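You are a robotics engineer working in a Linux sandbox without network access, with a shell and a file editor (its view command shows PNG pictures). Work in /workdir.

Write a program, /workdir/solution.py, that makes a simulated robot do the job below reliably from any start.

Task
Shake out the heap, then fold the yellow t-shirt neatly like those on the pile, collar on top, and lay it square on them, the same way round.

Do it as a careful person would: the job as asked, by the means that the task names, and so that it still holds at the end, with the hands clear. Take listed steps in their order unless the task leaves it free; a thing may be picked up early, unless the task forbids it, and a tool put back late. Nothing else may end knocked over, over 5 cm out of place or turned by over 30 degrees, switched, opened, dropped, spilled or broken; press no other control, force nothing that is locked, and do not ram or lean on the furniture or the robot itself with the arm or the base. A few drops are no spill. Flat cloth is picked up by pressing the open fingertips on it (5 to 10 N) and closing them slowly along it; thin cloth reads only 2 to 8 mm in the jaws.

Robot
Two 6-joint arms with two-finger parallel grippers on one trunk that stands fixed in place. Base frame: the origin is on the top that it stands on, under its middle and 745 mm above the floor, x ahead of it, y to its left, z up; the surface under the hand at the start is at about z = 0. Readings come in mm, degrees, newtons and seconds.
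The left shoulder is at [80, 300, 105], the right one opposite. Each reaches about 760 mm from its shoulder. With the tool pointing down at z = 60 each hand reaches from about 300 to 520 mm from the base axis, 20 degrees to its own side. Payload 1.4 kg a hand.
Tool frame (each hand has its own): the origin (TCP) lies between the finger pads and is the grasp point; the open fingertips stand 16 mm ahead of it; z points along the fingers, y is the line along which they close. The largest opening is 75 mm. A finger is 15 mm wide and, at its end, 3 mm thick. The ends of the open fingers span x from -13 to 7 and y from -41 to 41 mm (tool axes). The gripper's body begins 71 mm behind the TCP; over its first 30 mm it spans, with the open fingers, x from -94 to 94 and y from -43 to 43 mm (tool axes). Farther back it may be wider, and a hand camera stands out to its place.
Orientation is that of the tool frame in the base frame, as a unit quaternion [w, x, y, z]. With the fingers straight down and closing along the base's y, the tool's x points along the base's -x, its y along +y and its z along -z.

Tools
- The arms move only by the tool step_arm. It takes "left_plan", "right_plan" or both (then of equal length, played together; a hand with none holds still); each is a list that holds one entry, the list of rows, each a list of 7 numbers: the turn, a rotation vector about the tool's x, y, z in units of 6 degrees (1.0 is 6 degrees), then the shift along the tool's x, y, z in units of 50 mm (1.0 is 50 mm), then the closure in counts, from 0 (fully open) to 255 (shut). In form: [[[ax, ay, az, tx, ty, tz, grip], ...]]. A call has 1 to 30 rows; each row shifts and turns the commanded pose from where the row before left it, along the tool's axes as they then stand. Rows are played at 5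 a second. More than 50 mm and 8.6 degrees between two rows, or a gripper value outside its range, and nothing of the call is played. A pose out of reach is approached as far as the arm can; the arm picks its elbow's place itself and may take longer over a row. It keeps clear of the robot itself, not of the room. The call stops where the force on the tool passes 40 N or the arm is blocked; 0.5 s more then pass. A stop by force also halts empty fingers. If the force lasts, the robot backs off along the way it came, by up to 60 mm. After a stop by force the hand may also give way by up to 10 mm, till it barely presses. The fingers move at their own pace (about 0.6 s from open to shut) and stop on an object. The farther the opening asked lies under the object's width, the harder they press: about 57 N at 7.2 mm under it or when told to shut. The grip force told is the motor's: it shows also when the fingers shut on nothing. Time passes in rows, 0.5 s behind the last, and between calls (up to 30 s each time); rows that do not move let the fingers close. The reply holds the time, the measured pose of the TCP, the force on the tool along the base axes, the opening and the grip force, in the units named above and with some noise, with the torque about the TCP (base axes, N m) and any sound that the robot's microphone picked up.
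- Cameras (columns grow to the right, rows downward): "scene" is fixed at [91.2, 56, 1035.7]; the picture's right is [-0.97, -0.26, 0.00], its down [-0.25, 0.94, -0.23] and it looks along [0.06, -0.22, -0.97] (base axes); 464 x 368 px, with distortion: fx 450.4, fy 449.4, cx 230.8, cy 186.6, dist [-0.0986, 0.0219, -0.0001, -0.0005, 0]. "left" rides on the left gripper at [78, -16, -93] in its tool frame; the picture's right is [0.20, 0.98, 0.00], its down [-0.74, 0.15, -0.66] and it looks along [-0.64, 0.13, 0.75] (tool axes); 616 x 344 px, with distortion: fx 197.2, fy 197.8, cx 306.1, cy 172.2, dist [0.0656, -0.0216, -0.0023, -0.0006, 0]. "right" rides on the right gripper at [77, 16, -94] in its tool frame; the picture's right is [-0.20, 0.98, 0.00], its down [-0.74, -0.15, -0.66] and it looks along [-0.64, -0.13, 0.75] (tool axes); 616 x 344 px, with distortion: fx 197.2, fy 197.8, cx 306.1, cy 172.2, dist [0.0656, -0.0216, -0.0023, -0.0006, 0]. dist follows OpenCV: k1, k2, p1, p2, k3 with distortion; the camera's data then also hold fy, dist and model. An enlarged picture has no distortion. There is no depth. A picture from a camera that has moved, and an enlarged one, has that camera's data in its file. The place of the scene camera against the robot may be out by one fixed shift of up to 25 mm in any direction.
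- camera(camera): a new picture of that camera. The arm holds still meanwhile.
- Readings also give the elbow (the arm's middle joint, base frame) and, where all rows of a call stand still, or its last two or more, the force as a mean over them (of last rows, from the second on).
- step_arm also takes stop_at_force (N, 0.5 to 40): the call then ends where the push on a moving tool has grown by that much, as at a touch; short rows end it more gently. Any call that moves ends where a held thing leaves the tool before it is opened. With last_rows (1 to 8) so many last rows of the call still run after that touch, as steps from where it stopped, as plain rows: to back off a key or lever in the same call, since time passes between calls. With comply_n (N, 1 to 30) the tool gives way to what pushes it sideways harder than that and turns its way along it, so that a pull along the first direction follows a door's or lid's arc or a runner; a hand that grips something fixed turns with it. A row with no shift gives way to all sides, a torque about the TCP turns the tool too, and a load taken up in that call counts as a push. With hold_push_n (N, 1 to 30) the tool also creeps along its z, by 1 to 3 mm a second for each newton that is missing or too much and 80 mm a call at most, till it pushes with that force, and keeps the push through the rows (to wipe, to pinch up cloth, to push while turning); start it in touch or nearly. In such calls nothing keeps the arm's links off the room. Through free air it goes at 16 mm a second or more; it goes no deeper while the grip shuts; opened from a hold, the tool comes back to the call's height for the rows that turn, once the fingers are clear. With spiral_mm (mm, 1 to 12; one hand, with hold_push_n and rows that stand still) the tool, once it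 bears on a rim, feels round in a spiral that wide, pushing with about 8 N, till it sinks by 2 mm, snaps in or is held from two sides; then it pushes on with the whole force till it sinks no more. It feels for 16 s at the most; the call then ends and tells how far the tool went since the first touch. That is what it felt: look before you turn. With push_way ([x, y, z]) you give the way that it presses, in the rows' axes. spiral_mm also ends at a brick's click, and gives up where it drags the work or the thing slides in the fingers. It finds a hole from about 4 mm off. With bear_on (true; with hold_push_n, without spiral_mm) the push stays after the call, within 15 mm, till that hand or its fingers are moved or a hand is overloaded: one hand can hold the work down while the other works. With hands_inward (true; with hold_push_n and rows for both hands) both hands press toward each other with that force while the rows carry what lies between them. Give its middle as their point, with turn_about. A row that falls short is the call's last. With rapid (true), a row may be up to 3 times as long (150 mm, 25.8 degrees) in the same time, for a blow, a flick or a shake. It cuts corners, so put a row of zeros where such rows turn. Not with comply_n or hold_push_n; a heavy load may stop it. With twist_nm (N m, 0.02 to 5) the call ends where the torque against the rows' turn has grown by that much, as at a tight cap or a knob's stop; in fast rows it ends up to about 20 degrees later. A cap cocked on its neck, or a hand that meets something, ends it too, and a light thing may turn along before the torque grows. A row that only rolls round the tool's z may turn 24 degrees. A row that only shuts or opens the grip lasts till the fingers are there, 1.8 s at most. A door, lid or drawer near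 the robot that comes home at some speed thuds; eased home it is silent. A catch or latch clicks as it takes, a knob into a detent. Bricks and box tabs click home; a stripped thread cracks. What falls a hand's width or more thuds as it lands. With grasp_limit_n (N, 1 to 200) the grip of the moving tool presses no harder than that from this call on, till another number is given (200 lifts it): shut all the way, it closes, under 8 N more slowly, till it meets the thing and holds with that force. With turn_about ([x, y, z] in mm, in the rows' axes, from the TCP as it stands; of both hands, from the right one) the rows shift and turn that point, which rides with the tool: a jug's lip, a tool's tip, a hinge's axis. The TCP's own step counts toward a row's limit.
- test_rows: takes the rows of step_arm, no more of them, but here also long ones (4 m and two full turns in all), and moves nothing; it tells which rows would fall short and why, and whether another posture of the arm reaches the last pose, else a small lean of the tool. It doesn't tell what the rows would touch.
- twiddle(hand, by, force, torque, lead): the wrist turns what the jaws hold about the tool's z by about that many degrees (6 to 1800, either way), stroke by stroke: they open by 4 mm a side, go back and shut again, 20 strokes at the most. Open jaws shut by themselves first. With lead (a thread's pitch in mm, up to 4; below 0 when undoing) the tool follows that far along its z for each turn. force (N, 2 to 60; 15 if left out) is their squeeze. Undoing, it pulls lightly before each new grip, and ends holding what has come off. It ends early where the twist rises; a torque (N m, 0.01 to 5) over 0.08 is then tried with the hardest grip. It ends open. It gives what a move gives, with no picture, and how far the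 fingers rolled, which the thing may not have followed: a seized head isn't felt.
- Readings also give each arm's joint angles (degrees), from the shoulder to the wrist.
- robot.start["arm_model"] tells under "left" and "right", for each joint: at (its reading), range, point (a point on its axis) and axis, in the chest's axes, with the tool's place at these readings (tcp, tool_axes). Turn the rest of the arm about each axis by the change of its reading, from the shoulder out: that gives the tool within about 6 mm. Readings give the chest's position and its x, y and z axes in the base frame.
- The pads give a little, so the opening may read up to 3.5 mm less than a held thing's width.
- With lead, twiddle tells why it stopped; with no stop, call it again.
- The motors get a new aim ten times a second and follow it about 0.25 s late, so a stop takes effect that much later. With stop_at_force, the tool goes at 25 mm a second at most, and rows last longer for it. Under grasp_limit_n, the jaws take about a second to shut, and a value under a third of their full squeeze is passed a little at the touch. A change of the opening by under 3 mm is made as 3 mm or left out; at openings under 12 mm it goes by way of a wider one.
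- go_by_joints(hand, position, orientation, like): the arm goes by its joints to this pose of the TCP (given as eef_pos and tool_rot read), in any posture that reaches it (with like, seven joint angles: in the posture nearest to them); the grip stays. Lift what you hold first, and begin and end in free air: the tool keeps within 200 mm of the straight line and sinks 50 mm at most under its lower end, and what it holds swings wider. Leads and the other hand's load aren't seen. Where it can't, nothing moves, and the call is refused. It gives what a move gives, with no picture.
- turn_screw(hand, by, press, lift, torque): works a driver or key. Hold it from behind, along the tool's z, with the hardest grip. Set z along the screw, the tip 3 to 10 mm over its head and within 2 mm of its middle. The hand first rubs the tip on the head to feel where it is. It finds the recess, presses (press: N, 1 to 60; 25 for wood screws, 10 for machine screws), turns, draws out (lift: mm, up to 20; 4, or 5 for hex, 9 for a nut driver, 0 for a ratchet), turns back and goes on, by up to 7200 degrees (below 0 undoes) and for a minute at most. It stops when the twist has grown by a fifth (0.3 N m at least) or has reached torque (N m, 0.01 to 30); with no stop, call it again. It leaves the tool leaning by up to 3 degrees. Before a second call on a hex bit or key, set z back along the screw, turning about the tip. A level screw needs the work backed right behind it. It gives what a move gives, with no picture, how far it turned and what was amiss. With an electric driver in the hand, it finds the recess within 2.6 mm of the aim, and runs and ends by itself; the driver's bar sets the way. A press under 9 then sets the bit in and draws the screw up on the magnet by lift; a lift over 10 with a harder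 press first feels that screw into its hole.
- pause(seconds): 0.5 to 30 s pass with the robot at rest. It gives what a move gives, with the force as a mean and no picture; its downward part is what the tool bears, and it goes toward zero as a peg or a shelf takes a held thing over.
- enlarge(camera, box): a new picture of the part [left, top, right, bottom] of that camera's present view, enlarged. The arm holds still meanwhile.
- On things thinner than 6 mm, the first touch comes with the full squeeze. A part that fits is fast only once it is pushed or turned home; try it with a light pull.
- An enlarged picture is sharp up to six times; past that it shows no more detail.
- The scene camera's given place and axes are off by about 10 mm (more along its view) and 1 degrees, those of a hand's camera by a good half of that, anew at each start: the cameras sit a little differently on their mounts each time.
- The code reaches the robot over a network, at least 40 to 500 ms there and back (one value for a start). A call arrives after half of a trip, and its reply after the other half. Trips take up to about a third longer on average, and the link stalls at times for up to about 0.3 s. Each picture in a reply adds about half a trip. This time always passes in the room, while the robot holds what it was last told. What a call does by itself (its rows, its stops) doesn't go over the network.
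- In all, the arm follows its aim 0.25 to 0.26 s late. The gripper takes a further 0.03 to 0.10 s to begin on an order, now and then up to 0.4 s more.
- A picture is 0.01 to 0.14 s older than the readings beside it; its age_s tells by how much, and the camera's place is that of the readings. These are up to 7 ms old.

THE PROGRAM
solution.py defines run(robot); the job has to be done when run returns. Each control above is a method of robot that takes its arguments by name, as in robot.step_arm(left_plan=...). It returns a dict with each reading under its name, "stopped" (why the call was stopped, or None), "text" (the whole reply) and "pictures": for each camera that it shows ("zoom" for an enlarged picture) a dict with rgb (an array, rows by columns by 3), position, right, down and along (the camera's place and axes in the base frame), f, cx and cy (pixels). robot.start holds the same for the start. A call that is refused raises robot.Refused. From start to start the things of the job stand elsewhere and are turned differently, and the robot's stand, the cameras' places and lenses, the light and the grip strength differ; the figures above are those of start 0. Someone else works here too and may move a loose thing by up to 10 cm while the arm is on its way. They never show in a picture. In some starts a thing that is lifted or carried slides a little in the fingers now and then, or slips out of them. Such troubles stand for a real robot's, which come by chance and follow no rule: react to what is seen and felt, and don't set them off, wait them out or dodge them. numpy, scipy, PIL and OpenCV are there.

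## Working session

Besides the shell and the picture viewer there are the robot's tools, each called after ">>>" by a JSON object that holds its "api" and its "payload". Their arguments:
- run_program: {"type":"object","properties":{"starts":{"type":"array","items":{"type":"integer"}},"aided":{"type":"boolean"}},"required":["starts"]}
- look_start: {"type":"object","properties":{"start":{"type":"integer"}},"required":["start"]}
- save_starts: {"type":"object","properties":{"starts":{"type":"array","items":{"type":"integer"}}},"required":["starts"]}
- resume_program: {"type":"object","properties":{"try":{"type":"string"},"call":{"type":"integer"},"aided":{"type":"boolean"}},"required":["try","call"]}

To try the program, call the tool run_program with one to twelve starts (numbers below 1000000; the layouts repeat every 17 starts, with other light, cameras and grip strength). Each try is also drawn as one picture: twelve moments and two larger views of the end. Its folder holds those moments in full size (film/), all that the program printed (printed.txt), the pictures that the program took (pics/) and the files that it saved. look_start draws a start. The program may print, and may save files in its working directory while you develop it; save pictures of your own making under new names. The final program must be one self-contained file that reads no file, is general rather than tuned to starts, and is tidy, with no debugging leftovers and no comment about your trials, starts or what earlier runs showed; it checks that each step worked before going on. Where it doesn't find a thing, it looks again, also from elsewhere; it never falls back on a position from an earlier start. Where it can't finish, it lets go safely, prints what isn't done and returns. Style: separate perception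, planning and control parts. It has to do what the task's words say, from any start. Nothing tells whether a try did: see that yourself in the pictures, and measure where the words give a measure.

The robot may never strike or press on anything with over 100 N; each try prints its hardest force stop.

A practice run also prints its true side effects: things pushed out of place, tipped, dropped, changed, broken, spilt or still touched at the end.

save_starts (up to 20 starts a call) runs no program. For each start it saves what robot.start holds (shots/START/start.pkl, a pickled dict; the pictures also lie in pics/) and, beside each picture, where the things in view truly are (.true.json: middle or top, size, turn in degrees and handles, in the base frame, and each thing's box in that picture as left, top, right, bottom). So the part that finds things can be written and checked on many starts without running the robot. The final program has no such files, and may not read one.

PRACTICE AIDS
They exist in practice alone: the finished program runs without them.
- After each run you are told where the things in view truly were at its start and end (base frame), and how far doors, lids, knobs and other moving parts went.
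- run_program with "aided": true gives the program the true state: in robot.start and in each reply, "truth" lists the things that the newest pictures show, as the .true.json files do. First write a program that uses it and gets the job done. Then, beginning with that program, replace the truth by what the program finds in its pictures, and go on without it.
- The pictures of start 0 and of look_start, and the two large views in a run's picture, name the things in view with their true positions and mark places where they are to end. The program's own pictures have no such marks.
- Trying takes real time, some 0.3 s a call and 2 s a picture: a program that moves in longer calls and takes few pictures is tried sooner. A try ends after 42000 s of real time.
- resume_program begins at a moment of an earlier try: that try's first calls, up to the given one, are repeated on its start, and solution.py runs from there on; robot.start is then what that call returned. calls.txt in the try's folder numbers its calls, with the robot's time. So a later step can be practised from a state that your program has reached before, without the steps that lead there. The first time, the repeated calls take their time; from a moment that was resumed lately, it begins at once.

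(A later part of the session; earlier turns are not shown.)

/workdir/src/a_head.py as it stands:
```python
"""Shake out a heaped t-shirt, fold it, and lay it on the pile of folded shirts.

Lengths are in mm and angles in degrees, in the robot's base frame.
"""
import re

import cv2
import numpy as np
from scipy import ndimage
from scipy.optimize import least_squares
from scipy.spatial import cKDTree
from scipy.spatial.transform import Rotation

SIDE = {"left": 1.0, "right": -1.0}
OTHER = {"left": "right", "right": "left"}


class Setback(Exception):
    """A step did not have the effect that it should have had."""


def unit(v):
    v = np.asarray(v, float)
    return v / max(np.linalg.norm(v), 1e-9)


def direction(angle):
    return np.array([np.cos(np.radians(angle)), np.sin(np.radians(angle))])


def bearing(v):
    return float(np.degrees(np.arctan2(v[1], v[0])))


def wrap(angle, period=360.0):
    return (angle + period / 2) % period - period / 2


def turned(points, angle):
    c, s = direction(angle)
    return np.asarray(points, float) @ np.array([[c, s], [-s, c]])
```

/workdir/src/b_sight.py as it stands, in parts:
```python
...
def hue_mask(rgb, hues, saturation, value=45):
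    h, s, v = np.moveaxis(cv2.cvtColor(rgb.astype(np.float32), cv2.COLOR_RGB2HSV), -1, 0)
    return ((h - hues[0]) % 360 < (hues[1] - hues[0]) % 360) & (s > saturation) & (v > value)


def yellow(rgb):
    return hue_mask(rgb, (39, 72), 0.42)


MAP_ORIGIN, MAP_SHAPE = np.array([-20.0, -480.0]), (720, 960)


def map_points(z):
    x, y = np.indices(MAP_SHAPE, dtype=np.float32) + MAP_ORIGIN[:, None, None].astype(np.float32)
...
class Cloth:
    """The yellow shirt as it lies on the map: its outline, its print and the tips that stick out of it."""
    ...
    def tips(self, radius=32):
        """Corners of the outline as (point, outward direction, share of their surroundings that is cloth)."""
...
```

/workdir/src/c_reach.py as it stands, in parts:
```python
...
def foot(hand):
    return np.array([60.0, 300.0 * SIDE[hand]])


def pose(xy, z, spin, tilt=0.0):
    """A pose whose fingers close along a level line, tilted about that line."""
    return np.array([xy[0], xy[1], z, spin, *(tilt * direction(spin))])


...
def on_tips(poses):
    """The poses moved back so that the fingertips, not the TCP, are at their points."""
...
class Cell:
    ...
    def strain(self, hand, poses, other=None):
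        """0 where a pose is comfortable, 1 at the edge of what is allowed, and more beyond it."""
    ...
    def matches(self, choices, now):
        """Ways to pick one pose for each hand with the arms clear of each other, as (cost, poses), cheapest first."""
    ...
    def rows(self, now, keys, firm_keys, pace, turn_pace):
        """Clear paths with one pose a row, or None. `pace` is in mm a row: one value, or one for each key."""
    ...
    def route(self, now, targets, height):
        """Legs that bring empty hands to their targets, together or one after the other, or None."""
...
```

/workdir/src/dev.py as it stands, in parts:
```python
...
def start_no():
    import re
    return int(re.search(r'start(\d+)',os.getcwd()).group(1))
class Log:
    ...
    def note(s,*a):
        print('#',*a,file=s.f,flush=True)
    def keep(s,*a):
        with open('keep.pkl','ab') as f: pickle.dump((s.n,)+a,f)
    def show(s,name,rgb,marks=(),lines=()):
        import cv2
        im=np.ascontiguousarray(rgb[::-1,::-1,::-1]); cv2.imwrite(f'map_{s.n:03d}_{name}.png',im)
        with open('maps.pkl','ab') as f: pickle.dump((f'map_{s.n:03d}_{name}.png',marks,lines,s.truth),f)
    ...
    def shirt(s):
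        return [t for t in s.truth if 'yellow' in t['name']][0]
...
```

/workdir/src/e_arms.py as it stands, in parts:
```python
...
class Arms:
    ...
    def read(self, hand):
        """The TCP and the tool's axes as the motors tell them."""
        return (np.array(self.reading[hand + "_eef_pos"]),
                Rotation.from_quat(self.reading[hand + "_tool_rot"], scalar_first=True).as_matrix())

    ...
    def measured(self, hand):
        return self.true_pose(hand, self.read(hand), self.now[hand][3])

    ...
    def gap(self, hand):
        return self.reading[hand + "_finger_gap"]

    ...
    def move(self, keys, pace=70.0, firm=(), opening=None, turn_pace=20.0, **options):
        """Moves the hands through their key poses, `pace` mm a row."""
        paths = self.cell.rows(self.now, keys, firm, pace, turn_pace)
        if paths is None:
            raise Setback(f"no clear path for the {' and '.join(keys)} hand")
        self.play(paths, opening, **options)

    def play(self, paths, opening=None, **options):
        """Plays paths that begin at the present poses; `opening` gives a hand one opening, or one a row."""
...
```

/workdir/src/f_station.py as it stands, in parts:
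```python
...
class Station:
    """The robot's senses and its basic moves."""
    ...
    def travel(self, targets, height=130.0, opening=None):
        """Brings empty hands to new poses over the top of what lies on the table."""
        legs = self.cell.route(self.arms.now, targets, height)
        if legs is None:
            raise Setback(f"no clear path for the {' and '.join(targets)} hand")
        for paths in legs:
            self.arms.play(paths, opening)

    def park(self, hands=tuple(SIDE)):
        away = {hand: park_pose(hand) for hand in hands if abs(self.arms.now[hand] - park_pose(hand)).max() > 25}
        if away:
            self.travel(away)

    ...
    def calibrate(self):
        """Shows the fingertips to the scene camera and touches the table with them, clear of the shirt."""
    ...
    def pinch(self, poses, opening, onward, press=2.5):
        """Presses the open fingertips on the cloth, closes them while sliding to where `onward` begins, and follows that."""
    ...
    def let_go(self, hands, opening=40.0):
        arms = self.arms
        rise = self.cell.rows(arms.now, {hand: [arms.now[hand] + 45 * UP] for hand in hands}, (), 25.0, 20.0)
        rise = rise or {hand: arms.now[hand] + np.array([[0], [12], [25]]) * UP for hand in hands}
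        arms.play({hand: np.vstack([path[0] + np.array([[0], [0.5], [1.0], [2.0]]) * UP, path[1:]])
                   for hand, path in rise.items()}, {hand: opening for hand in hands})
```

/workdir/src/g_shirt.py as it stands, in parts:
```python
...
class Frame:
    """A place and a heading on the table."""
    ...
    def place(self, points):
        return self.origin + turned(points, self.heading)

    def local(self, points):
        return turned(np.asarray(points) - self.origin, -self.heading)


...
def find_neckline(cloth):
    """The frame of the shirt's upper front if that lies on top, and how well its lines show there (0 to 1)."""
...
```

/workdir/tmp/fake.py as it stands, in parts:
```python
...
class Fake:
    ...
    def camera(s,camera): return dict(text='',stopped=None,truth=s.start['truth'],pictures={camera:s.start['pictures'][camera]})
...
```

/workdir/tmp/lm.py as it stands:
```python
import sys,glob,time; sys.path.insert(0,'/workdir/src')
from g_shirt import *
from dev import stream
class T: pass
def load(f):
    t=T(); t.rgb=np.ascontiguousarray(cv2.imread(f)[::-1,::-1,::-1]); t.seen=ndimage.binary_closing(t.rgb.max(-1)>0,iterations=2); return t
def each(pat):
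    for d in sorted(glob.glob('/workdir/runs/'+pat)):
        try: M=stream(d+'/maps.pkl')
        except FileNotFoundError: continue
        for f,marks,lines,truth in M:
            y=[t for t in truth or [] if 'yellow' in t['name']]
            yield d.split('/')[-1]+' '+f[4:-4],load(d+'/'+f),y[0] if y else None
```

```bash
cd /workdir; python - <<'E'
s=open('/workdir/src/b_sight.py').read()
a=s.index("def yellow(rgb)"); b=s.index("MAP_ORIGIN, MAP")
s=s[:a]+'''def yellow(rgb):
    """The yellow cloth; the hue that parts it from wood follows the picture's colour cast."""
    plain = rgb[hue_mask(rgb, (38, 72), 0.47) & (rgb.max(-1) < 252)]
    hue = np.median(cv2.cvtColor(plain[None].astype(np.float32), cv2.COLOR_RGB2HSV)[0, :, 0]) if len(plain) else 47.0
    return hue_mask(rgb, (hue - 7, 80), 0.27)


'''+s[b:]
open('/workdir/src/b_sight.py','w').write(s)
E
cat > tmp/c15.py <<'E'
from lm import *
ims=[]
for name,t,tr in each('011_*'):
    if not name.endswith('op0'): continue
    c=Cloth(t); im=t.rgb[...,::-1].copy()
    for p in c.outline[::4]: im[tuple((p-MAP_ORIGIN).astype(int))]=(255,0,255)
    x,y=(c.centre-MAP_ORIGIN).astype(int); im=np.ascontiguousarray(im[x-150:x+150,y-150:y+150][::-1,::-1])
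    for p,a,s in c.tips(45):
        q=(149-(p-MAP_ORIGIN-[x,y]))[::-1]; cv2.line(im,tuple(q.astype(int)),tuple((q-12*a[::-1]).astype(int)),(0,0,255),2); cv2.putText(im,f'{s*100:.0f}',tuple((q-20*a[::-1]+[-8,4]).astype(int)),0,.4,(200,0,0))
    cv2.putText(im,name[9:11],(3,14),0,.5,(0,0,255)); ims.append(im)
cv2.imwrite('a.png',np.vstack([np.hstack(ims[i:i+4]) for i in range(0,12,4)]))
E
cd tmp; python c15.py
```

```text
(no output)
```

View /workdir/tmp/a.png

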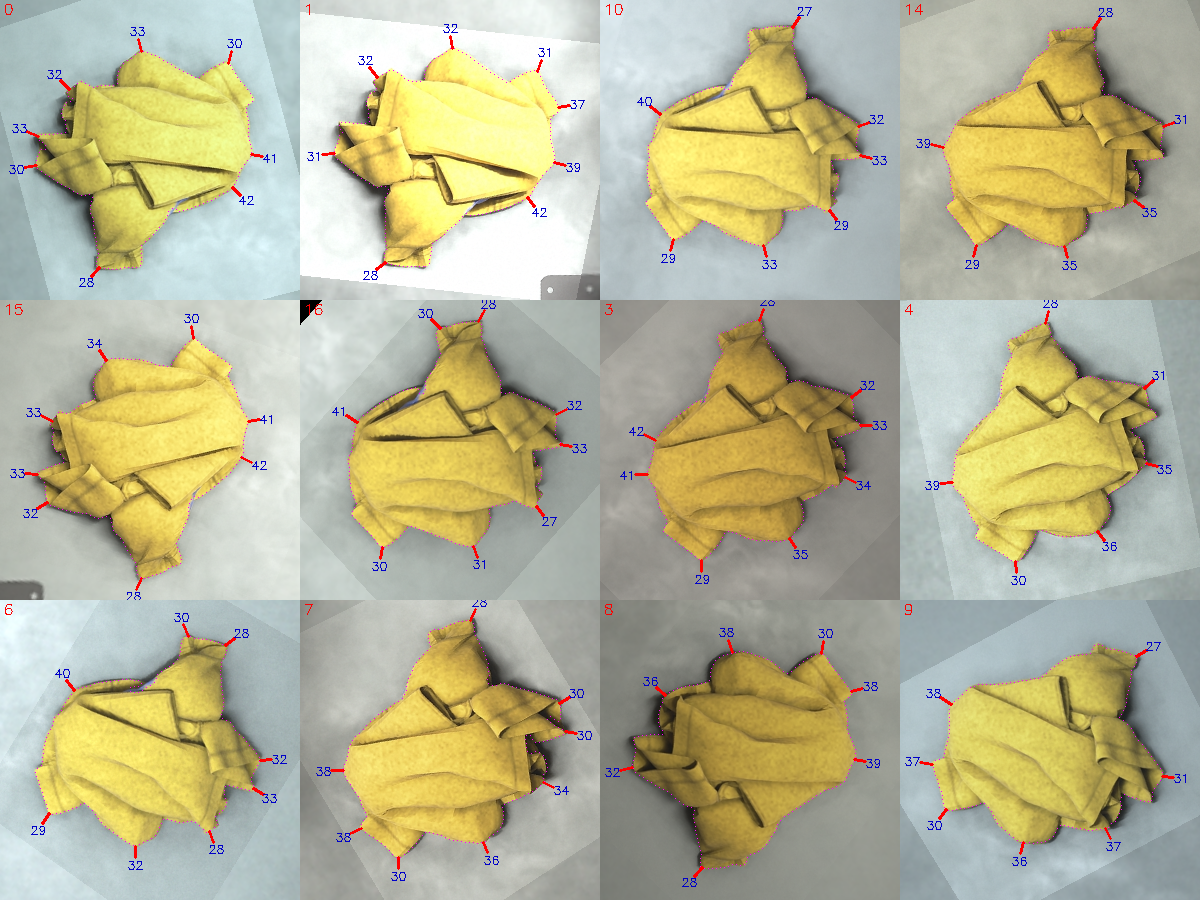

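```bash
cd /workdir; cat > src/h_moves.py <<'E'
from f_station import *
from g_shirt import *
# =============================================================================
# Control: handling cloth
# =============================================================================

HANG_HEIGHT = 455.0


class Grip:
    """A pinch whose fingertips meet at `point`. With `sweep`, one finger stays there and the other comes from `outward`."""

    def __init__(self, point, outward, opening, sweep=True, slack=30.0, z=0.0, press=2.5, lean=(0.0, 0.0)):
        self.point, self.outward, self.opening = np.asarray(point, float), unit(outward), opening
        self.sweep, self.slack, self.z, self.press, self.lean = sweep, slack, z, press, lean

    def choices(self, cell, hand):
        return cell.choices(hand, np.array([*self.point, self.z]), bearing(self.outward) + 90, self.slack, lean=self.lean)

    def landing(self, closed):
        """The pose in which the open fingers come down, for a pose in which they end."""
        line = direction(closed[3] + 90)
        return closed + np.r_[self.sweep * self.opening / 2 * line * np.sign(line @ self.outward), np.zeros(4)]


def sequence(*stages):
    return {hand: [stage[hand] for stage in stages] for hand in stages[0]}


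def holding(hand, xy, z, spin, under_shelf):
    """A pose for holding cloth: the higher and farther out it is, the more the tool leans."""
    heading, radius = bearing(xy - foot(hand)), np.linalg.norm(xy - foot(hand))
    lean = max(np.interp(z, [0, 150, 330, 460], [12, 45, 85, 100]), np.interp(radius, [440, 640], [0, 48]))
    if under_shelf:
        heading = np.interp(z, [200, 400], [heading, SIDE[hand] * np.interp(xy[1] * SIDE[hand], [-50, 115], [-15, 20])])
    roll = np.interp(z, [100, 350], [100, 70])
    return np.array([*xy, z, heading + np.clip(spin - heading, -roll, roll), *(lean * direction(heading))])


class Handler:
    """Pinches cloth, and hangs, lays and carries it."""

    def __init__(self, station):
        self.station, self.arms, self.cell = station, station.arms, station.cell

    def take(self, grips, closed, onward):
        """Pinches and follows the paths `onward`; does nothing and says so if there is no way to the cloth."""
        landing = {hand: grips[hand].landing(closed[hand]) for hand in grips}
        for rise in (60, 40):
            up = self.cell.rows({**self.arms.now, **landing}, {hand: [p + rise * UP] for hand, p in landing.items()}, (), 80, 20)
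            legs = up and self.cell.route(self.arms.now, {hand: up[hand][-1] for hand in grips}, 125)
            if legs:
                opening = {hand: grip.opening for hand, grip in grips.items()}
                self.station.robot.note('take', closed, {h: p[-1] for h, p in onward.items()})  # DEV
                for paths in legs:
                    self.arms.play(paths, opening)
                self.station.pinch(landing, opening, onward, min(grip.press for grip in grips.values()))
                return True
        return False

    def holds(self, hands):
        return min(self.arms.gap(hand) for hand in hands) > 0.4

    def pair(self, middle, z, span, spins, turn=0.0):
        """Both hands `span` apart, side by side or turned about their middle."""
        return {hand: holding(hand, middle + side * span / 2 * direction(90 + turn), z, spins[hand] + turn,
                              side != self.cell.open_side) for hand, side in SIDE.items()}

    def aloft(self, x, z, span, spins, widest=0.0):
        return self.pair([x, self.cell.open_side * max(widest / 2 - 115, span / 2 - 105)], z, span, spins)

    def lift(self, grips, widest):
        """Takes the cloth in both hands, holds it up and pulls it taut; gives the span and the hands' spins."""
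        turn = wrap(90 - bearing(grips["left"].point - grips["right"].point))
        options = []
        for cost, closed in self.cell.matches({hand: grips[hand].choices(self.cell, hand) for hand in SIDE}, self.arms.now):
            spins = {hand: np.clip(closed[hand][3] + turn, -35 * side - 85, -35 * side + 85) for hand, side in SIDE.items()}
            options.append((cost + sum(((spins[hand] - closed[hand][3] - turn) / 60)**2 for hand in SIDE), closed, spins))
        for _, closed, spins in sorted(options, key=lambda option: option[0])[::4]:
            span = max(np.linalg.norm(grips["left"].point - grips["right"].point) - 15, 185)
            middle = (grips["left"].point + grips["right"].point) / 2
            raised = {hand: p + 55 * UP for hand, p in closed.items()}
            for x, z in ((470, 260), (400, 150)):
                between = self.pair([x, middle[1] / 2], z, span, spins, -turn / 3)
                onward = self.cell.rows(closed, sequence(raised, between, self.aloft(520, 330, span, spins),
                                                         self.aloft(550, HANG_HEIGHT, span, spins, widest)), (), 85, 22)
                if onward and self.take(grips, closed, onward):
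                    if self.holds(SIDE):
                        self.arms.move(sequence(self.aloft(550, HANG_HEIGHT, widest, spins)), pace=10, stop_at_force=7)
                        span = np.linalg.norm(self.arms.measured("left")[:2] - self.arms.measured("right")[:2]) - 12
                    return span, spins
        raise Setback("no way to take the shirt in both hands")

    def shake_and_lay(self, span, spins, near):
        """Shakes the hanging cloth and lays it down, drawing it towards the robot till the hands are at `near`."""
        shakes = [self.aloft(560, z, span, spins) for z in (370, 460, 370, 460)]
        for x, y in near + np.array([[0, 0], [0, -20], [20, 0], [45, -20], [80, -20]]) * [1, self.cell.open_side]:
            lay = [self.aloft(590, 430, span, spins), self.pair([590, y], 300, span, spins)]
            lay += [self.pair([min(x + ahead, 560), y], z, span, spins) for ahead, z in ((190, 165), (50, 55), (0, 22))]
            for stages in (shakes + lay, shakes + lay[:1] + [self.aloft(570, 310, span, spins)] + lay[2:]):
                paths = self.cell.rows(self.arms.now, sequence(*stages), (), [120] * 5 + [70] * 4, 24)
                if paths:
                    return self.arms.play(paths)
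        raise Setback("no way to lay the shirt down")

    def set_down_turned(self, spins):
        """Sets the two held points down one behind the other, where the hands can take them the other way round."""
        for turn in (95 * self.cell.open_side, -95 * self.cell.open_side):
            stages = [self.pair([400, 0], 150, 380, spins), self.pair([420, 0], 250, 300, spins, turn / 2),
                      self.pair([370, 60 * np.sign(turn)], 200, 280, spins, turn * 0.9),
                      self.pair([350, 0], 90, 300, spins, turn), self.pair([340, -50 * np.sign(turn)], 22, 320, spins, turn)]
            paths = self.cell.rows(self.arms.now, sequence(*stages), (), 80, 22)
            if paths:
                return self.arms.play(paths)
        raise Setback("no way to turn the shirt")

    def carry(self, moves, height, z=10.0, pace=40.0, tip_over=25.0):
        """Carries one or two pinches, each (grip, target), along an arc and lets go there."""
        options = []
        for hands in (("left", "right"), ("right", "left")):
            grips, targets = ({hand: move[k] for hand, move in zip(hands, moves)} for k in (0, 1))
            for cost, closed in self.cell.matches({hand: grips[hand].choices(self.cell, hand) for hand in grips},
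                                                  self.arms.now)[::5]:
                ends = self.cell.matches({hand: self.cell.choices(
                    hand, np.array([*targets[hand], z]), closed[hand][3], 24, False,
                    tip_over * unit(grips[hand].point - targets[hand])) for hand in grips}, self.arms.now)
                options += [(cost + more, grips, closed, end) for more, end in ends[:1]]
        for _, grips, closed, end in sorted(options, key=lambda option: option[0])[:6]:
            arc = [{hand: closed[hand] + share * (end[hand] - closed[hand]) + rise * height * UP for hand in grips}
                   for share, rise in ((0.1, 0.45), (0.38, 1.0), (0.62, 0.95), (0.9, 0.35), (1.0, 0.0))]
            onward = self.cell.rows({**self.arms.now, **closed}, sequence(*arc), [-1], pace, 15)
            if onward and self.take(grips, closed, onward):
                held = self.holds(grips)
                self.release(grips)
                return held
        raise Setback("no way to carry the cloth there")

    def release(self, hands, opening=36.0):
        self.station.let_go(hands, opening)
        self.station.park()
E
cat > src/x_ops.py <<'E'
from h_moves import *
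from dev import *
def tip_grip(t): return Grip(t[0]-11*t[1],t[1],42.,False,40.,-1.)
def outer_tips(c,axis=np.array([0,1.])):
    T=[t for t in c.tips(45) if t[2]<.345] or c.tips(45); T=sorted(T,key=lambda t:t[0]@axis); return T[-1],T[0]
def level(C,h,tip,spin,toward,want,tilt=0.):
    g=np.array([(a,b) for a in range(-96,97,8) for b in range(-48,49,6)]); line=direction(spin+90); line=line*np.sign(line@toward)
    P=on_tips(np.c_[np.tile(tip,(len(g),1)),np.full(len(g),spin),g[:,:1]*line+g[:,1:]*direction(spin)])
    s=C.strain(h,P); c=6*s**2+100*(s>.8)+((g[:,1]-tilt)/14)**2+((g[:,0]-want)/50)**2
    return P[c.argmin()],c.min()
def transfer(H,robot,grip,F,L,pile,flip,want=45,tilt=0.,margin=30):
    """F: packet frame (origin at fold edge middle, heading to collar); pile likewise"""
    C=H.cell; A=H.arms; h='left' if C.open_side>0 else 'right'; loc=F.local(grip.point)
    end=pile.place(loc*[1,-1 if flip else 1]); tail=unit(pile.place([L/2,0])-end); t0=unit(F.place([L/2,0])-grip.point); hang=np.linalg.norm([L-loc[0],abs(loc[1])*2.3])
    opts=[]
    for cost,P in C.matches({h:grip.choices(C,h)},A.now)[::3]:
        p=P[h]; hd=bearing(end-foot(h)); sp=hd+wrap(p[3]+bearing(tail)-bearing(t0)+180*flip-hd)
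        pts=[(end+(hang+margin)*tail,50+hang+15),(end+.72*hang*tail,50+.72*hang),(end+.35*hang*tail,55+.42*hang),(end+.08*hang*tail,62+.12*hang),(end,64)]
        K=[level(C,h,np.array([*q,z]),sp,tail,want,tilt) for q,z in pts]
        if max(k[1] for k in K)>50: continue
        lean=turned(K[0][0][4:],p[3]-sp); w=np.linalg.norm(lean); way=unit(lean) if w>1 else t0
        a,b=grip.point+.75*hang*t0-foot(h),pts[0][0]-foot(h); M=[level(C,h,np.array([*(grip.point+.25*hang*t0),.45*hang]),p[3],way,w*.3,tilt)]
        for s in (0,.25,.5,.75):
            q=foot(h)+direction(bearing(a)+s*wrap(bearing(b)-bearing(a)))*max((1-s)*np.linalg.norm(a)+s*np.linalg.norm(b),360*(s>0))
            M.append(level(C,h,np.array([*q,hang+20+60*s]),p[3]+s*(sp-p[3]),turned(way,s*(sp-p[3])),w,tilt))
        opts.append((cost+np.mean([k[1] for k in M+K]),P,[k[0] for k in M+K]))
    for cost,P,K in sorted(opts,key=lambda o:o[0])[:5]:
        now={**A.now,**P}; a=C.rows(now,{h:K[:6]},[-1],[45,45,70,70,70,50],16); b=a and C.rows({**now,h:K[5]},{h:K[6:]},[-1],40,14)
        if b and H.take({h:grip},P,a):
            robot.note('keys',np.array(K)); robot.camera(camera='scene'); robot.camera(camera=h); robot.camera(camera=OTHER[h])
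            A.play(b); H.station.let_go(P,45); return h
    raise Setback('no transfer')
def view_pile(S,robot,h,c):
    for z,t in ((230,35),(200,30),(170,20)):
      for r in (0,30,60):
        hd=bearing(c-foot(h))
        try: S.travel({h:pose(c-r*direction(hd)-20*direction(hd),z,hd,t-15)},height=z); robot.camera(camera=h); return
        except Setback: pass
E
cat > solution.py <<'E'
import sys; sys.path.insert(0,'/workdir/src')
from x_ops import *
@guarded
def run(robot):
    s=start_no(); S=Station(robot); g=S.cell.open_side=1 if s%17 in (3,4,6,7,9,10,14,16) else -1; H=Handler(S); A=S.arms; fake='tmp' in os.getcwd()
    unf,sides,tr={3:(1,2,'par'),4:(2,1,'corner'),6:(3,2,'cornerflip'),9:(4,1,'par'),14:(3,1,'cornerflip'),16:(5,2,'par'),0:(1,1,'mid'),1:(3,2,'mid'),5:(4,2,'wide'),8:(3,1,'cornerflip'),15:(2,2,'mid'),13:(5,1,'wide')}[s]
    def look(n):
        c=S.look(); robot.show(n,c.rgb,[q[0] for q in c.tips(45)],[c.outline]); return c
    def attempt(f,*a,**k):
        n=robot.n
        try: return f(*a,**k) or True
        except Setback as e:
            robot.note('setback',f.__name__,e)
            if robot.n>n: H.release(list(SIDE))
    S.calibrate(); robot.keep('state',S.cell.offsets,S.correction); c=look('heap'); axis=np.array([0,1.])
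    for k in range(3):
        l,r=outer_tips(c,axis)
        if fake and k: l,r=[(np.array([340,50.])+q*160*axis,q*axis) for q in (1,-1)]
        span,spins=H.lift({'left':tip_grip(l),'right':tip_grip(r)},500); robot.note('span',span)
        H.shake_and_lay(span,spins,np.array([250,20*g])); c=look('held'); F,q=find_neckline(c); robot.note('neck',q)
        if fake and (g>0 or k): F,q=Frame([-25,20*g],0),1
        axis=np.array([0,1.])
        if q<.6 and k==0 and g<0: H.set_down_turned(spins); axis=unit((A.now['right']-A.now['left'])[:2])
        H.release(SIDE); c=look('laid')
        if q>.6 and (c.area>85000 or fake): break
    if not fake: F,q=find_neckline(c)
    if q<.6: return
    loc=F.local(c.outline); fold=275 if fake else np.median(loc[(abs(loc[:,1])<80)&(loc[:,0]<380),0]); d=direction(F.heading); n=turned(d,90); robot.note('fold u',fold)
    u,vs,way,op,sw,ln={1:(390,(68,-68),d,26,1,0),2:(378,(70,-70),d,20,1,0),3:(390,(68,-68),n,24,0,-25),4:(403,(0,),n,30,0,-25),5:(388,(0,),d,22,1,0)}[unf]
    attempt(H.carry,[(Grip(F.place([u,v]),way,op,sw,24,2.,1.5,ln*d),F.place([2*fold-u-14,v])) for v in vs],.55*(u-fold),8.,45.)
    c=look('open'); t=robot.shirt(); own=np.array(t['own_corners'])[:,:2]; hem=own[:2].mean(0); F=Frame(hem,bearing(np.array(t['neck'][:2])-hem))
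    if fake: F=Frame([515,20*g],180)
    for sd in (g,-g):
        loc=F.local(c.outline); m=loc[(loc[:,0]>200)]; tip=m[m[:,1]*sd>(m[:,1]*sd).max()-22]; tip=np.array([(tip[:,0].min()+tip[:,0].max())/2,(tip[:,1]*sd).max()-24]); out=turned([0,sd],F.heading)
        if fake: tip=np.array([280,205])
        mv=[(Grip(F.place([22,139*sd]),out,30,True,40),F.place([22,50*sd])),(Grip(F.place(tip*[1,sd]),out,34,True,40),F.place([tip[0],(190-tip[1])*sd]))]
        if sides==1 or not attempt(H.carry,mv,45.,11.,40.):
            attempt(H.carry,mv[1:],60.,11.,45.); attempt(H.carry,mv[:1],28.,9.,35.)
        c=look('side')
    loc=F.local(c.outline); m=loc[(loc[:,0]>10)&(loc[:,0]<50)]; vs=(-72,72) if fake else (m[:,1].min()+20,m[:,1].max()-20); top=415 if fake else loc[:,0].max()
    u0=[0,0] if fake else [loc[abs(loc[:,1]-v)<6,0].min() for v in vs]; fold=top-225
    attempt(H.carry,[(Grip(F.place([u+24,v]),turned([-1,.4*np.sign(v)],F.heading),36,True,30,1.),F.place([2*fold-u-24-4,v])) for u,v in zip(u0,vs)],95.,20.,50.)
    c=look('half'); loc=F.local(c.outline); lo,hi=np.percentile(loc,[3,97],axis=0)
    if fake: lo,hi=np.array([190,-92]),np.array([415,92])
    P=Frame(F.place([lo[0],(lo[1]+hi[1])/2]),F.heading); L=hi[0]-lo[0]; W=(hi[1]-lo[1])/2; d=direction(P.heading)
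    t=[t for t in json.load(open(f'/workdir/shots/{s}/pics/000_scene.true.json'))['things'] if 'pink' in t['name']]; t=t[0] if t else PILES[s]
    pile=Frame(t['centre'][:2]-L/2*direction(t['yaw']+90),t['yaw']+90); h='left' if g>0 else 'right'
    G={'mid':[(Grip(P.place([36,0]),-d,50,True,12,3.),1,45,0)],'wide':[(Grip(P.place([55,0]),-d,70,True,12,3.),1,45,0)],'par':[(Grip(P.place([14,0]),turned(d,90),50,False,12,3.),1,0,0)]}
    G['cornerflip']=G['corner']=[(Grip(P.place([30,q*(W-26)]),turned([-1,.83*q],P.heading),50,True,12,3.),1,45,0) for q in (1,-1)]
    for grip,flip,want,tilt in G[tr]+G['mid']+G['corner']:
        if attempt(transfer,H,robot,grip,P,L,pile,flip,want,tilt): break
    view_pile(S,robot,h,np.array(t['centre'][:2]))
E
python - <<'E'
import json,glob
for s in range(17):
    o=[]
    for f in glob.glob(f'/workdir/shots/{s}/pics/*.true.json'):
        o+=[(t['centre'][:2],t['yaw']) for t in json.load(open(f))['things'] if 'pink' in t['name']]
    print(s,o[:1],len(o),end='; ')
E
```

```text
0 [([345.0, -627.0], 105.0)] 3; 1 [([385.0, -597.0], 109.0)] 3; 2 [([316.0, -535.0], 67.0)] 3; 3 [([94.0, 536.0], -92.0)] 3; 4 [([76.0, 579.0], -92.0)] 3; 5 [([309.0, -489.0], 89.0)] 3; 6 [([183.0, 564.0], -59.0)] 3; 7 [([172.0, 663.0], -69.0)] 3; 8 [([380.0, -575.0], 116.0)] 3; 9 [] 0; 10 [([96.0, 604.0], -92.0)] 3; 11 [([346.0, -551.0], 90.0)] 3; 12 [([333.0, -559.0], 84.0)] 3; 13 [([403.0, -598.0], 60.0)] 3; 14 [([68.0, 576.0], -90.0)] 3; 15 [([394.0, -455.0], 105.0)] 3; 16 [] 0; 
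```

```bash
cd /workdir; sed -i 's/9:(4,1/10:(4,1/; s/16:(5,2/7:(5,2/' solution.py; (python tmp/fake.py 3 4 6 10 14 7 > tmp/o1.txt 2>&1 &  python tmp/fake.py 0 1 5 8 15 13 > tmp/o2.txt 2>&1; wait); cat tmp/o1.txt tmp/o2.txt | cut -c1-420
```

```text
3 sim 141.2 cpu 8.9 []
4 sim 153.2 cpu 9.4 []
6 sim 142.2 cpu 9.5 []
10 sim 152.0 cpu 10.3 []
14 sim 153.2 cpu 9.7 []
7 sim 129.0 cpu 11.4 []
0 sim 187.0 cpu 13.6 []
1 sim 179.4 cpu 14.6 []
5 sim 162.6 cpu 11.3 []
8 sim 184.0 cpu 12.8 ['# calib setback left 430 110']
15 sim 159.6 cpu 11.0 []
13 sim 183.8 cpu 13.2 []
```

```bash
cd /workdir; for s in 3 0; do grep -A12 -h "# keys" tmp/f_start$s/log.txt | cut -c1-70 | head -10;  grep -h "# take" tmp/f_start$s/log.txt | sed 's/array//g; s/  */ /g; s/\.[0-9]*//g' | cut -c1-220; done
```

```text
# keys [[258.2  20.  111.   -9.    0.    0. ]
 [152.2  26.7 246.1  -9.    2.2 -24.6]
 [331.6  74.6 260.3  -9.5   6.6 -33.5]
 [406.5 237.7 277.  -10.   32.3  10.5]
 [391.  419.5 285.4 -10.5  16.1  54. ]
 [233.2 523.  290.  -11.   12.   30.3]
 [146.1 527.7 216.5 -11.    4.6  23.6]
 [ 68.9 534.7 159.5 -11.    1.5   7.9]
 [ 12.4 538.8 103.3 -11.    0.    0. ]
 [ -4.4 539.4  80.  -11.    0.    0. ]]
# take {'left': ([149, 94 , 15, -86, 0, -16 ]), 'right': ([281 , -63 , 15, -13, -15, 3])} {'left': ([550 , 227, 455 , -78, 98, -20]), 'right': ([550 , 42, 455 , -50 , 102, -31 ])}
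# take {'left': ([365 , 94, 18, -90 , 0 , -24 ]), 'right': ([366, -56, 18, -78 , -6, 31])} {'left': ([120, 92, 24, -84 , 1, -15]), 'right': ([126, -56, 23, -60 , -20 , 34])}
# take {'left': ([ 483, -115, 15, -20 , 37, -13]), 'right': ([ 228, -185 , 16, -0 , 24 , -0 ])} {'left': ([483, -25, 26, -26 , 36 , -17]), 'right': ([226, 36, 27, -12 , 31, -6])}
# take {'left': ([230, 225 , 16, 0 , 16 , 0 ]), 'right': ([481, 154, 14, 20 , 45, 16])} {'right': ([483, 65, 26, 26 , 36 , 17]), 'left': ([226, 5 , 27, 0 , 32 , 0 ])}
# take {'left': ([488, 98 , 17, -68, 8, -22]), 'right': ([487, -59, 17, 68, 11, 29])} {'left': ([160, 98 , 36, -68, 8, -22]), 'right': ([159, -59, 36, 68, 11, 29])}
# take {'left': ([308, 20, 19, -9 , 7, -1])} {'left': ([233, 523 , 290 , -11 , 12 , 30])}
# keys [[ 237.4  -20.9  100.4  102.    15.7    3.3]
 [ 143.7  -24.1  225.2  102.    13.2   15.1]
 [ 333.2  -75.5  233.4   60.7   51.8  -22.1]
 [ 411.4 -274.2  248.7   19.5   35.7  -46.8]
 [ 368.8 -485.2  263.7  -21.8    1.5  -60.9]
 [ 214.2 -652.4  265.2  -63.   -29.1  -48.5]
 [ 290.2 -633.9  201.5  -63.   -10.5  -32.3]
 [ 351.5 -622.4  151.   -63.    12.6   -7.1]
 [ 402.8 -608.1  101.5  -63.     5.4  -10.7]
 [ 417.4 -604.2   80.8  -63.     5.4  -10.7]]
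# take {'left': ([209, 46, 15, 12, -23, -5]), 'right': ([ 279, -124, 15, 69 , 5, 14])} {'left': ([550 , -42, 455 , -12, 108, 7]), 'right': ([ 550 , -227, 455 , 43, 98, 14])}
# take {'left': ([191, 58, 15, -95 , 1, 15]), 'right': ([486, 28, 15, 75 , 8, 30])} {'left': ([550 , 6, 455 , -73 , 105, 18]), 'right': ([ 550 , -276, 455 , -10 , 99, 4])}
# take {'left': ([366, 56, 18, 78 , -6, -31]), 'right': ([365 , -94, 18, 90 , 0 , 24 ])} {'left': ([126, 56, 23, 60 , -20 , -34]), 'right': ([120, -92, 24, 84 , 1, 15])}
# take {'left': ([241, 185 , 16, 0 , -24 , -0 ])} {'left': ([235, -35, 27, -6, 0, 0])}
# take {'left': ([488, 119 , 16, 0 , 16 , 0 ])} {'left': ([486, 30 , 25, 0 , 24 , 0 ])}
# take {'right': ([ 235, -225, 16, -0, 0, -0])} {'right': ([235, -5, 27, -0, 0, 0])}
# take {'right': ([ 490, -159 , 16, -0 , 8 , -0 ])} {'right': ([486, -70 , 25, -0 , 24 , -0 ])}
# take {'left': ([487, 59, 17, -68, 11, -29]), 'right': ([488, -98 , 17, 68, 8, 22])} {'left': ([159, 59, 36, -68, 11, -29]), 'right': ([160, -98 , 36, 68, 8, 22])}
# take {'right': ([289, -22, 19, 102 , -1, 7])} {'right': ([ 214, -652, 265, -63 , -29, -48])}
```

>>> {"api": "run_program", "payload": {"starts": [3,4,6,10,14,7,0,1,5,8,15,13], "aided": true}}

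```text
start 3: the program ran to its end; ended at 169 s after 105 calls; force stops 0; side effects: none; picture: runs/012_start3/film.png
truly, at the start (base frame, mm): yellow t-shirt middle [270.0, 39.0, 28.0], its own corners (two of the hem, then the upper outer ends) [[205.0, 37.0, 2.0], [259.0, -38.0, 2.0], [296.0, -54.0, 1.0], [203.0, 104.0, 1.0]], the middle of its top edge [372.0, 50.0, 2.0], 20% lying open; folded pink t-shirt middle [94.0, 536.0, 39.0], turned -92.0 degrees; folded green t-shirt middle [104.0, 537.0, 18.0], turned -95.0 degrees; shirt board middle [100.0, 540.0, 4.0], turned -93.0 degrees
truly, at the end (base frame, mm): yellow t-shirt middle [242.0, 13.0, 11.0], its own corners (two of the hem, then the upper outer ends) [[153.0, 46.0, 9.0], [232.0, -87.0, 8.0], [215.0, -68.0, 10.0], [291.0, 148.0, 9.0]], the middle of its top edge [166.0, -27.0, 10.0], 37% lying open; folded pink t-shirt middle [94.0, 536.0, 39.0], turned -92.0 degrees; folded green t-shirt middle [104.0, 537.0, 18.0], turned -95.0 degrees; shirt board middle [100.0, 540.0, 4.0], turned -93.0 degrees

start 4: the program ran to its end; ended at 184 s after 114 calls; force stops 0; side effects: none; picture: runs/012_start4/film.png
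truly, at the start (base frame, mm): yellow t-shirt middle [233.0, 14.0, 28.0], its own corners (two of the hem, then the upper outer ends) [[169.0, 4.0, 2.0], [231.0, -64.0, 2.0], [270.0, -76.0, 1.0], [159.0, 70.0, 1.0]], the middle of its top edge [333.0, 36.0, 2.0], 21% lying open; folded pink t-shirt middle [76.0, 579.0, 39.0], turned -92.0 degrees; folded green t-shirt middle [86.0, 580.0, 18.0], turned -95.0 degrees; shirt board middle [81.0, 583.0, 4.0], turned -93.0 degrees
truly, at the end (base frame, mm): yellow t-shirt middle [342.0, -35.0, 15.0], its own corners (two of the hem, then the upper outer ends) [[288.0, 30.0, 41.0], [420.0, -137.0, 20.0], [261.0, -158.0, 15.0], [381.0, -7.0, 24.0]], the middle of its top edge [406.0, -13.0, 6.0], 28% lying open; folded pink t-shirt middle [76.0, 579.0, 39.0], turned -92.0 degrees; folded green t-shirt middle [86.0, 580.0, 18.0], turned -95.0 degrees; shirt board middle [81.0, 583.0, 4.0], turned -93.0 degrees

start 6: the program ran to its end; ended at 205 s after 122 calls; force stops 0; side effects: none; picture: runs/012_start6/film.png
truly, at the start (base frame, mm): yellow t-shirt middle [320.0, 35.0, 28.0], its own corners (two of the hem, then the upper outer ends) [[264.0, 70.0, 2.0], [267.0, -22.0, 2.0], [288.0, -57.0, 1.0], [301.0, 126.0, 1.0]], the middle of its top edge [410.0, -14.0, 2.0], 20% lying open; folded pink t-shirt middle [183.0, 564.0, 39.0], turned -59.0 degrees; folded green t-shirt middle [188.0, 569.0, 18.0], turned -61.0 degrees; shirt board middle [185.0, 571.0, 4.0], turned -60.0 degrees
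truly, at the end (base frame, mm): yellow t-shirt middle [186.0, 11.0, 15.0], its own corners (two of the hem, then the upper outer ends) [[177.0, 10.0, 45.0], [313.0, 33.0, 14.0], [178.0, -42.0, 10.0], [221.0, 29.0, 12.0]], the middle of its top edge [125.0, 7.0, 33.0], 32% lying open; folded pink t-shirt middle [183.0, 564.0, 39.0], turned -59.0 degrees; shirt board middle [185.0, 571.0, 4.0], turned -60.0 degrees

start 10: the program ran to its end; ended at 221 s after 134 calls; force stops 0; side effects: none; picture: runs/012_start10/film.png
truly, at the start (base frame, mm): yellow t-shirt middle [233.0, 32.0, 28.0], its own corners (two of the hem, then the upper outer ends) [[170.0, 49.0, 2.0], [199.0, -38.0, 2.0], [230.0, -65.0, 1.0], [188.0, 114.0, 1.0]], the middle of its top edge [333.0, 12.0, 2.0], 20% lying open; folded pink t-shirt middle [96.0, 604.0, 39.0], turned -92.0 degrees; folded green t-shirt middle [106.0, 605.0, 18.0], turned -94.0 degrees; shirt board middle [101.0, 608.0, 4.0], turned -93.0 degrees
truly, at the end (base frame, mm): yellow t-shirt middle [190.0, 587.0, 46.0], its own corners (two of the hem, then the upper outer ends) [[14.0, 644.0, 81.0], [152.0, 658.0, 59.0], [294.0, 644.0, 1.0], [243.0, 587.0, 7.0]], the middle of its top edge [234.0, 543.0, 20.0], 27% lying open; folded pink t-shirt middle [96.0, 604.0, 39.0], turned -92.0 degrees; folded green t-shirt middle [106.0, 605.0, 18.0], turned -94.0 degrees; shirt board middle [101.0, 608.0, 4.0], turned -93.0 degrees

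start 14: the program ran to its end; ended at 115 s after 55 calls; force stops 0; side effects: none; picture: runs/012_start14/film.png
truly, at the start (base frame, mm): yellow t-shirt middle [235.0, 43.0, 28.0], its own corners (two of the hem, then the upper outer ends) [[171.0, 58.0, 2.0], [203.0, -28.0, 2.0], [235.0, -54.0, 1.0], [187.0, 123.0, 1.0]], the middle of its top edge [336.0, 26.0, 2.0], 20% lying open; folded pink t-shirt middle [68.0, 576.0, 39.0], turned -90.0 degrees; folded green t-shirt middle [78.0, 579.0, 18.0], turned -93.0 degrees
truly, at the end (base frame, mm): yellow t-shirt middle [345.0, 30.0, 6.0], its own corners (two of the hem, then the upper outer ends) [[514.0, 203.0, 2.0], [526.0, -115.0, 4.0], [260.0, -208.0, 5.0], [308.0, 246.0, 1.0]], the middle of its top edge [396.0, 9.0, 7.0], 67% lying open

start 7: the program ran to its end; ended at 77 s after 51 calls; force stops 0; side effects: none; picture: runs/012_start7/film.png
truly, at the start (base frame, mm): yellow t-shirt middle [325.0, 90.0, 28.0], its own corners (two of the hem, then the upper outer ends) [[260.0, 91.0, 2.0], [309.0, 14.0, 2.0], [346.0, -5.0, 1.0], [262.0, 158.0, 1.0]], the middle of its top edge [427.0, 94.0, 2.0], 21% lying open; folded pink t-shirt middle [172.0, 663.0, 39.0], turned -69.0 degrees; folded green t-shirt middle [181.0, 672.0, 18.0], turned -72.0 degrees; shirt board middle [175.0, 670.0, 4.0], turned -70.0 degrees
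truly, at the end (base frame, mm): yellow t-shirt middle [351.0, 27.0, 5.0], its own corners (two of the hem, then the upper outer ends) [[525.0, 200.0, 2.0], [534.0, -116.0, 6.0], [279.0, -215.0, 10.0], [330.0, 248.0, 11.0]], the middle of its top edge [381.0, -3.0, 26.0], 69% lying open

start 0: the program ran to its end; ended at 173 s after 94 calls; force stops 0; side effects: none; picture: runs/012_start0/film.png
truly, at the start (base frame, mm): yellow t-shirt middle [237.0, -42.0, 28.0], its own corners (two of the hem, then the upper outer ends) [[299.0, -62.0, 2.0], [273.0, 26.0, 2.0], [243.0, 54.0, 1.0], [279.0, -126.0, 1.0]], the middle of its top edge [137.0, -19.0, 2.0], 21% lying open; folded pink t-shirt middle [345.0, -627.0, 39.0], turned 105.0 degrees; folded green t-shirt middle [335.0, -640.0, 18.0], turned 102.0 degrees; shirt board middle [341.0, -633.0, 4.0], turned 103.0 degrees
truly, at the end (base frame, mm): yellow t-shirt middle [380.0, -39.0, 8.0], its own corners (two of the hem, then the upper outer ends) [[539.0, 127.0, 2.0], [575.0, -147.0, -14.0], [378.0, -209.0, 1.0], [323.0, 151.0, 16.0]], the middle of its top edge [364.0, -89.0, 36.0], 69% lying open; folded pink t-shirt middle [345.0, -627.0, 39.0], turned 105.0 degrees; folded green t-shirt middle [335.0, -640.0, 18.0], turned 102.0 degrees; shirt board middle [341.0, -633.0, 4.0], turned 103.0 degrees

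start 1: the program ran to its end; ended at 143 s after 82 calls; force stops 0; side effects: none; picture: runs/012_start1/film.png
truly, at the start (base frame, mm): yellow t-shirt middle [217.0, -106.0, 28.0], its own corners (two of the hem, then the upper outer ends) [[277.0, -133.0, 2.0], [261.0, -42.0, 2.0], [234.0, -11.0, 1.0], [250.0, -194.0, 1.0]], the middle of its top edge [121.0, -72.0, 2.0], 21% lying open; folded pink t-shirt middle [385.0, -597.0, 39.0], turned 109.0 degrees; folded green t-shirt middle [376.0, -607.0, 18.0], turned 106.0 degrees; shirt board middle [382.0, -603.0, 4.0], turned 108.0 degrees
truly, at the end (base frame, mm): yellow t-shirt middle [486.0, 143.0, 11.0], its own corners (two of the hem, then the upper outer ends) [[509.0, 126.0, 2.0], [643.0, 143.0, -106.0], [487.0, 105.0, 1.0], [254.0, 162.0, 1.0]], the middle of its top edge [482.0, 69.0, 26.0], 38% lying open; folded pink t-shirt middle [385.0, -597.0, 39.0], turned 109.0 degrees; folded green t-shirt middle [376.0, -607.0, 18.0], turned 106.0 degrees; shirt board middle [382.0, -603.0, 4.0], turned 108.0 degrees

start 5: the program ran to its end; ended at 238 s after 126 calls; force stops 1, the hardest at 40 N; side effects: none; picture: runs/012_start5/film.png
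truly, at the start (base frame, mm): yellow t-shirt middle [187.0, 80.0, 28.0], its own corners (two of the hem, then the upper outer ends) [[245.0, 50.0, 2.0], [234.0, 142.0, 2.0], [209.0, 174.0, 1.0], [214.0, -9.0, 1.0]], the middle of its top edge [93.0, 120.0, 2.0], 21% lying open; folded pink t-shirt middle [309.0, -489.0, 39.0], turned 89.0 degrees; folded green t-shirt middle [299.0, -491.0, 18.0], turned 86.0 degrees; shirt board middle [303.0, -493.0, 4.0], turned 88.0 degrees
truly, at the end (base frame, mm): yellow t-shirt middle [235.0, 48.0, 13.0], its own corners (two of the hem, then the upper outer ends) [[360.0, 50.0, 4.0], [308.0, -7.0, 3.0], [135.0, -154.0, 9.0], [305.0, 219.0, 14.0]], the middle of its top edge [152.0, 58.0, 2.0], 43% lying open; folded pink t-shirt middle [309.0, -489.0, 39.0], turned 89.0 degrees; folded green t-shirt middle [299.0, -491.0, 18.0], turned 86.0 degrees; shirt board middle [303.0, -493.0, 4.0], turned 88.0 degrees

start 8: the program ran to its end; ended at 177 s after 93 calls; force stops 0; side effects: none; picture: runs/012_start8/film.png
truly, at the start (base frame, mm): yellow t-shirt middle [252.0, 7.0, 28.0], its own corners (two of the hem, then the upper outer ends) [[316.0, -9.0, 2.0], [284.0, 78.0, 2.0], [253.0, 104.0, 1.0], [299.0, -74.0, 1.0]], the middle of its top edge [151.0, 25.0, 2.0], 21% lying open; folded pink t-shirt middle [380.0, -575.0, 39.0], turned 116.0 degrees; folded green t-shirt middle [373.0, -581.0, 18.0], turned 113.0 degrees; shirt board middle [377.0, -582.0, 4.0], turned 114.0 degrees
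truly, at the end (base frame, mm): yellow t-shirt middle [356.0, -37.0, 6.0], its own corners (two of the hem, then the upper outer ends) [[570.0, 130.0, 2.0], [570.0, -193.0, 12.0], [240.0, -230.0, 2.0], [251.0, 185.0, 5.0]], the middle of its top edge [198.0, -52.0, 2.0], 83% lying open; folded pink t-shirt middle [380.0, -575.0, 39.0], turned 116.0 degrees; folded green t-shirt middle [373.0, -581.0, 18.0], turned 113.0 degrees; shirt board middle [377.0, -582.0, 4.0], turned 114.0 degrees

start 15: the program ran to its end; ended at 151 s after 79 calls; force stops 0; side effects: none; picture: runs/012_start15/film.png
truly, at the start (base frame, mm): yellow t-shirt middle [225.0, 96.0, 28.0], its own corners (two of the hem, then the upper outer ends) [[290.0, 99.0, 2.0], [235.0, 173.0, 2.0], [198.0, 189.0, 1.0], [293.0, 32.0, 1.0]], the middle of its top edge [123.0, 84.0, 2.0], 21% lying open; folded pink t-shirt middle [394.0, -455.0, 39.0], turned 105.0 degrees; folded green t-shirt middle [384.0, -467.0, 18.0], turned 102.0 degrees; shirt board middle [390.0, -460.0, 4.0], turned 104.0 degrees
truly, at the end (base frame, mm): yellow t-shirt middle [469.0, 139.0, 12.0], its own corners (two of the hem, then the upper outer ends) [[487.0, 107.0, 18.0], [467.0, 118.0, 2.0], [612.0, 105.0, -66.0], [283.0, 160.0, 1.0]], the middle of its top edge [502.0, 224.0, 2.0], 32% lying open; folded pink t-shirt middle [394.0, -455.0, 39.0], turned 105.0 degrees; folded green t-shirt middle [384.0, -467.0, 18.0], turned 102.0 degrees; shirt board middle [390.0, -460.0, 4.0], turned 104.0 degrees

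start 13: the program ran to its end; ended at 193 s after 92 calls; force stops 0; side effects: none; picture: runs/012_start13/film.png
truly, at the start (base frame, mm): yellow t-shirt middle [180.0, -20.0, 28.0], its own corners (two of the hem, then the upper outer ends) [[241.0, -44.0, 2.0], [222.0, 46.0, 2.0], [194.0, 76.0, 1.0], [216.0, -106.0, 1.0]], the middle of its top edge [83.0, 10.0, 2.0], 20% lying open; folded pink t-shirt middle [403.0, -598.0, 39.0], turned 60.0 degrees; folded green t-shirt middle [395.0, -601.0, 18.0], turned 58.0 degrees; shirt board middle [396.0, -599.0, 4.0], turned 59.0 degrees
truly, at the end (base frame, mm): yellow t-shirt middle [361.0, -3.0, 6.0], its own corners (two of the hem, then the upper outer ends) [[371.0, -58.0, 4.0], [285.0, -248.0, 2.0], [551.0, -121.0, 12.0], [264.0, 244.0, 11.0]], the middle of its top edge [489.0, 124.0, 2.0], 74% lying open; folded pink t-shirt middle [403.0, -598.0, 39.0], turned 60.0 degrees; folded green t-shirt middle [395.0, -601.0, 18.0], turned 58.0 degrees; shirt board middle [396.0, -599.0, 4.0], turned 59.0 degrees
```

```bash
cd /workdir; python tmp/maps.py 012_start3,012_start4,012_start6,012_start10,012_start14,012_start7 laid,open,side,half 5 0.42 60 640 -340 380; for s in 3 4 6 10 14 7 0 1 5 8 15 13; do echo -n "$s: "; grep -h "^# \(span\|neck\|setback\|fold\|Trace\)\|Error\|Setback" runs/012_start$s/log.txt | sed 's/\(\.[0-9][0-9]\)[0-9]*/\1/g' | cut -c1-80 | tr '\n' ' '; tail -1 runs/012_start$s/log.txt | grep -o "real=[0-9]*"; echo; done
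```

```text
3: # span 453.30 # neck 0.70 # fold u 269.0 real=1463

4: # span 433.58 # neck 0.68 # fold u 274.0 real=1483

6: # span 433.40 # neck 0.76 # fold u 266.40 # setback carry right hand out of reach, approached as far as the arm can: row 2 real=1837

10: # span 477.67 # neck 0.55 # span 473.25 # neck 0.87 # fold u 310.48 real=2032

14: # span 447.92 # neck 0.63 real=992

7: # span 470.93 # neck 0.60 real=668

0: # span 405.19 # neck 0.32 # span 369.67 # neck 0.42 # span 347.67 # neck 0.53 real=1606

1: # span 427.43 # neck 0.43 # span 376.93 # neck 0.46 # Traceback (most recent call last):     raise Setback("no way to take the shirt in both hands") a_head.Setback: no way to take the shirt in both hands 
5: # span 432.15 # neck 0.36 # span 473.02 # neck 0.61 # fold u 283.74 real=1968

8: # span 442.86 # neck 0.32 # span 419.44 # neck 0.54 # span 436.29 # neck 0.38 real=1841

15: # span 432.24 # neck 0.32 # span 369.93 # neck 0.65 # span 185 # neck 0.58 real=1377

13: # span 413.16 # neck 0.30 # span 287.51 # neck 0.43 # span 482.31 # neck 0.54 real=1836
```

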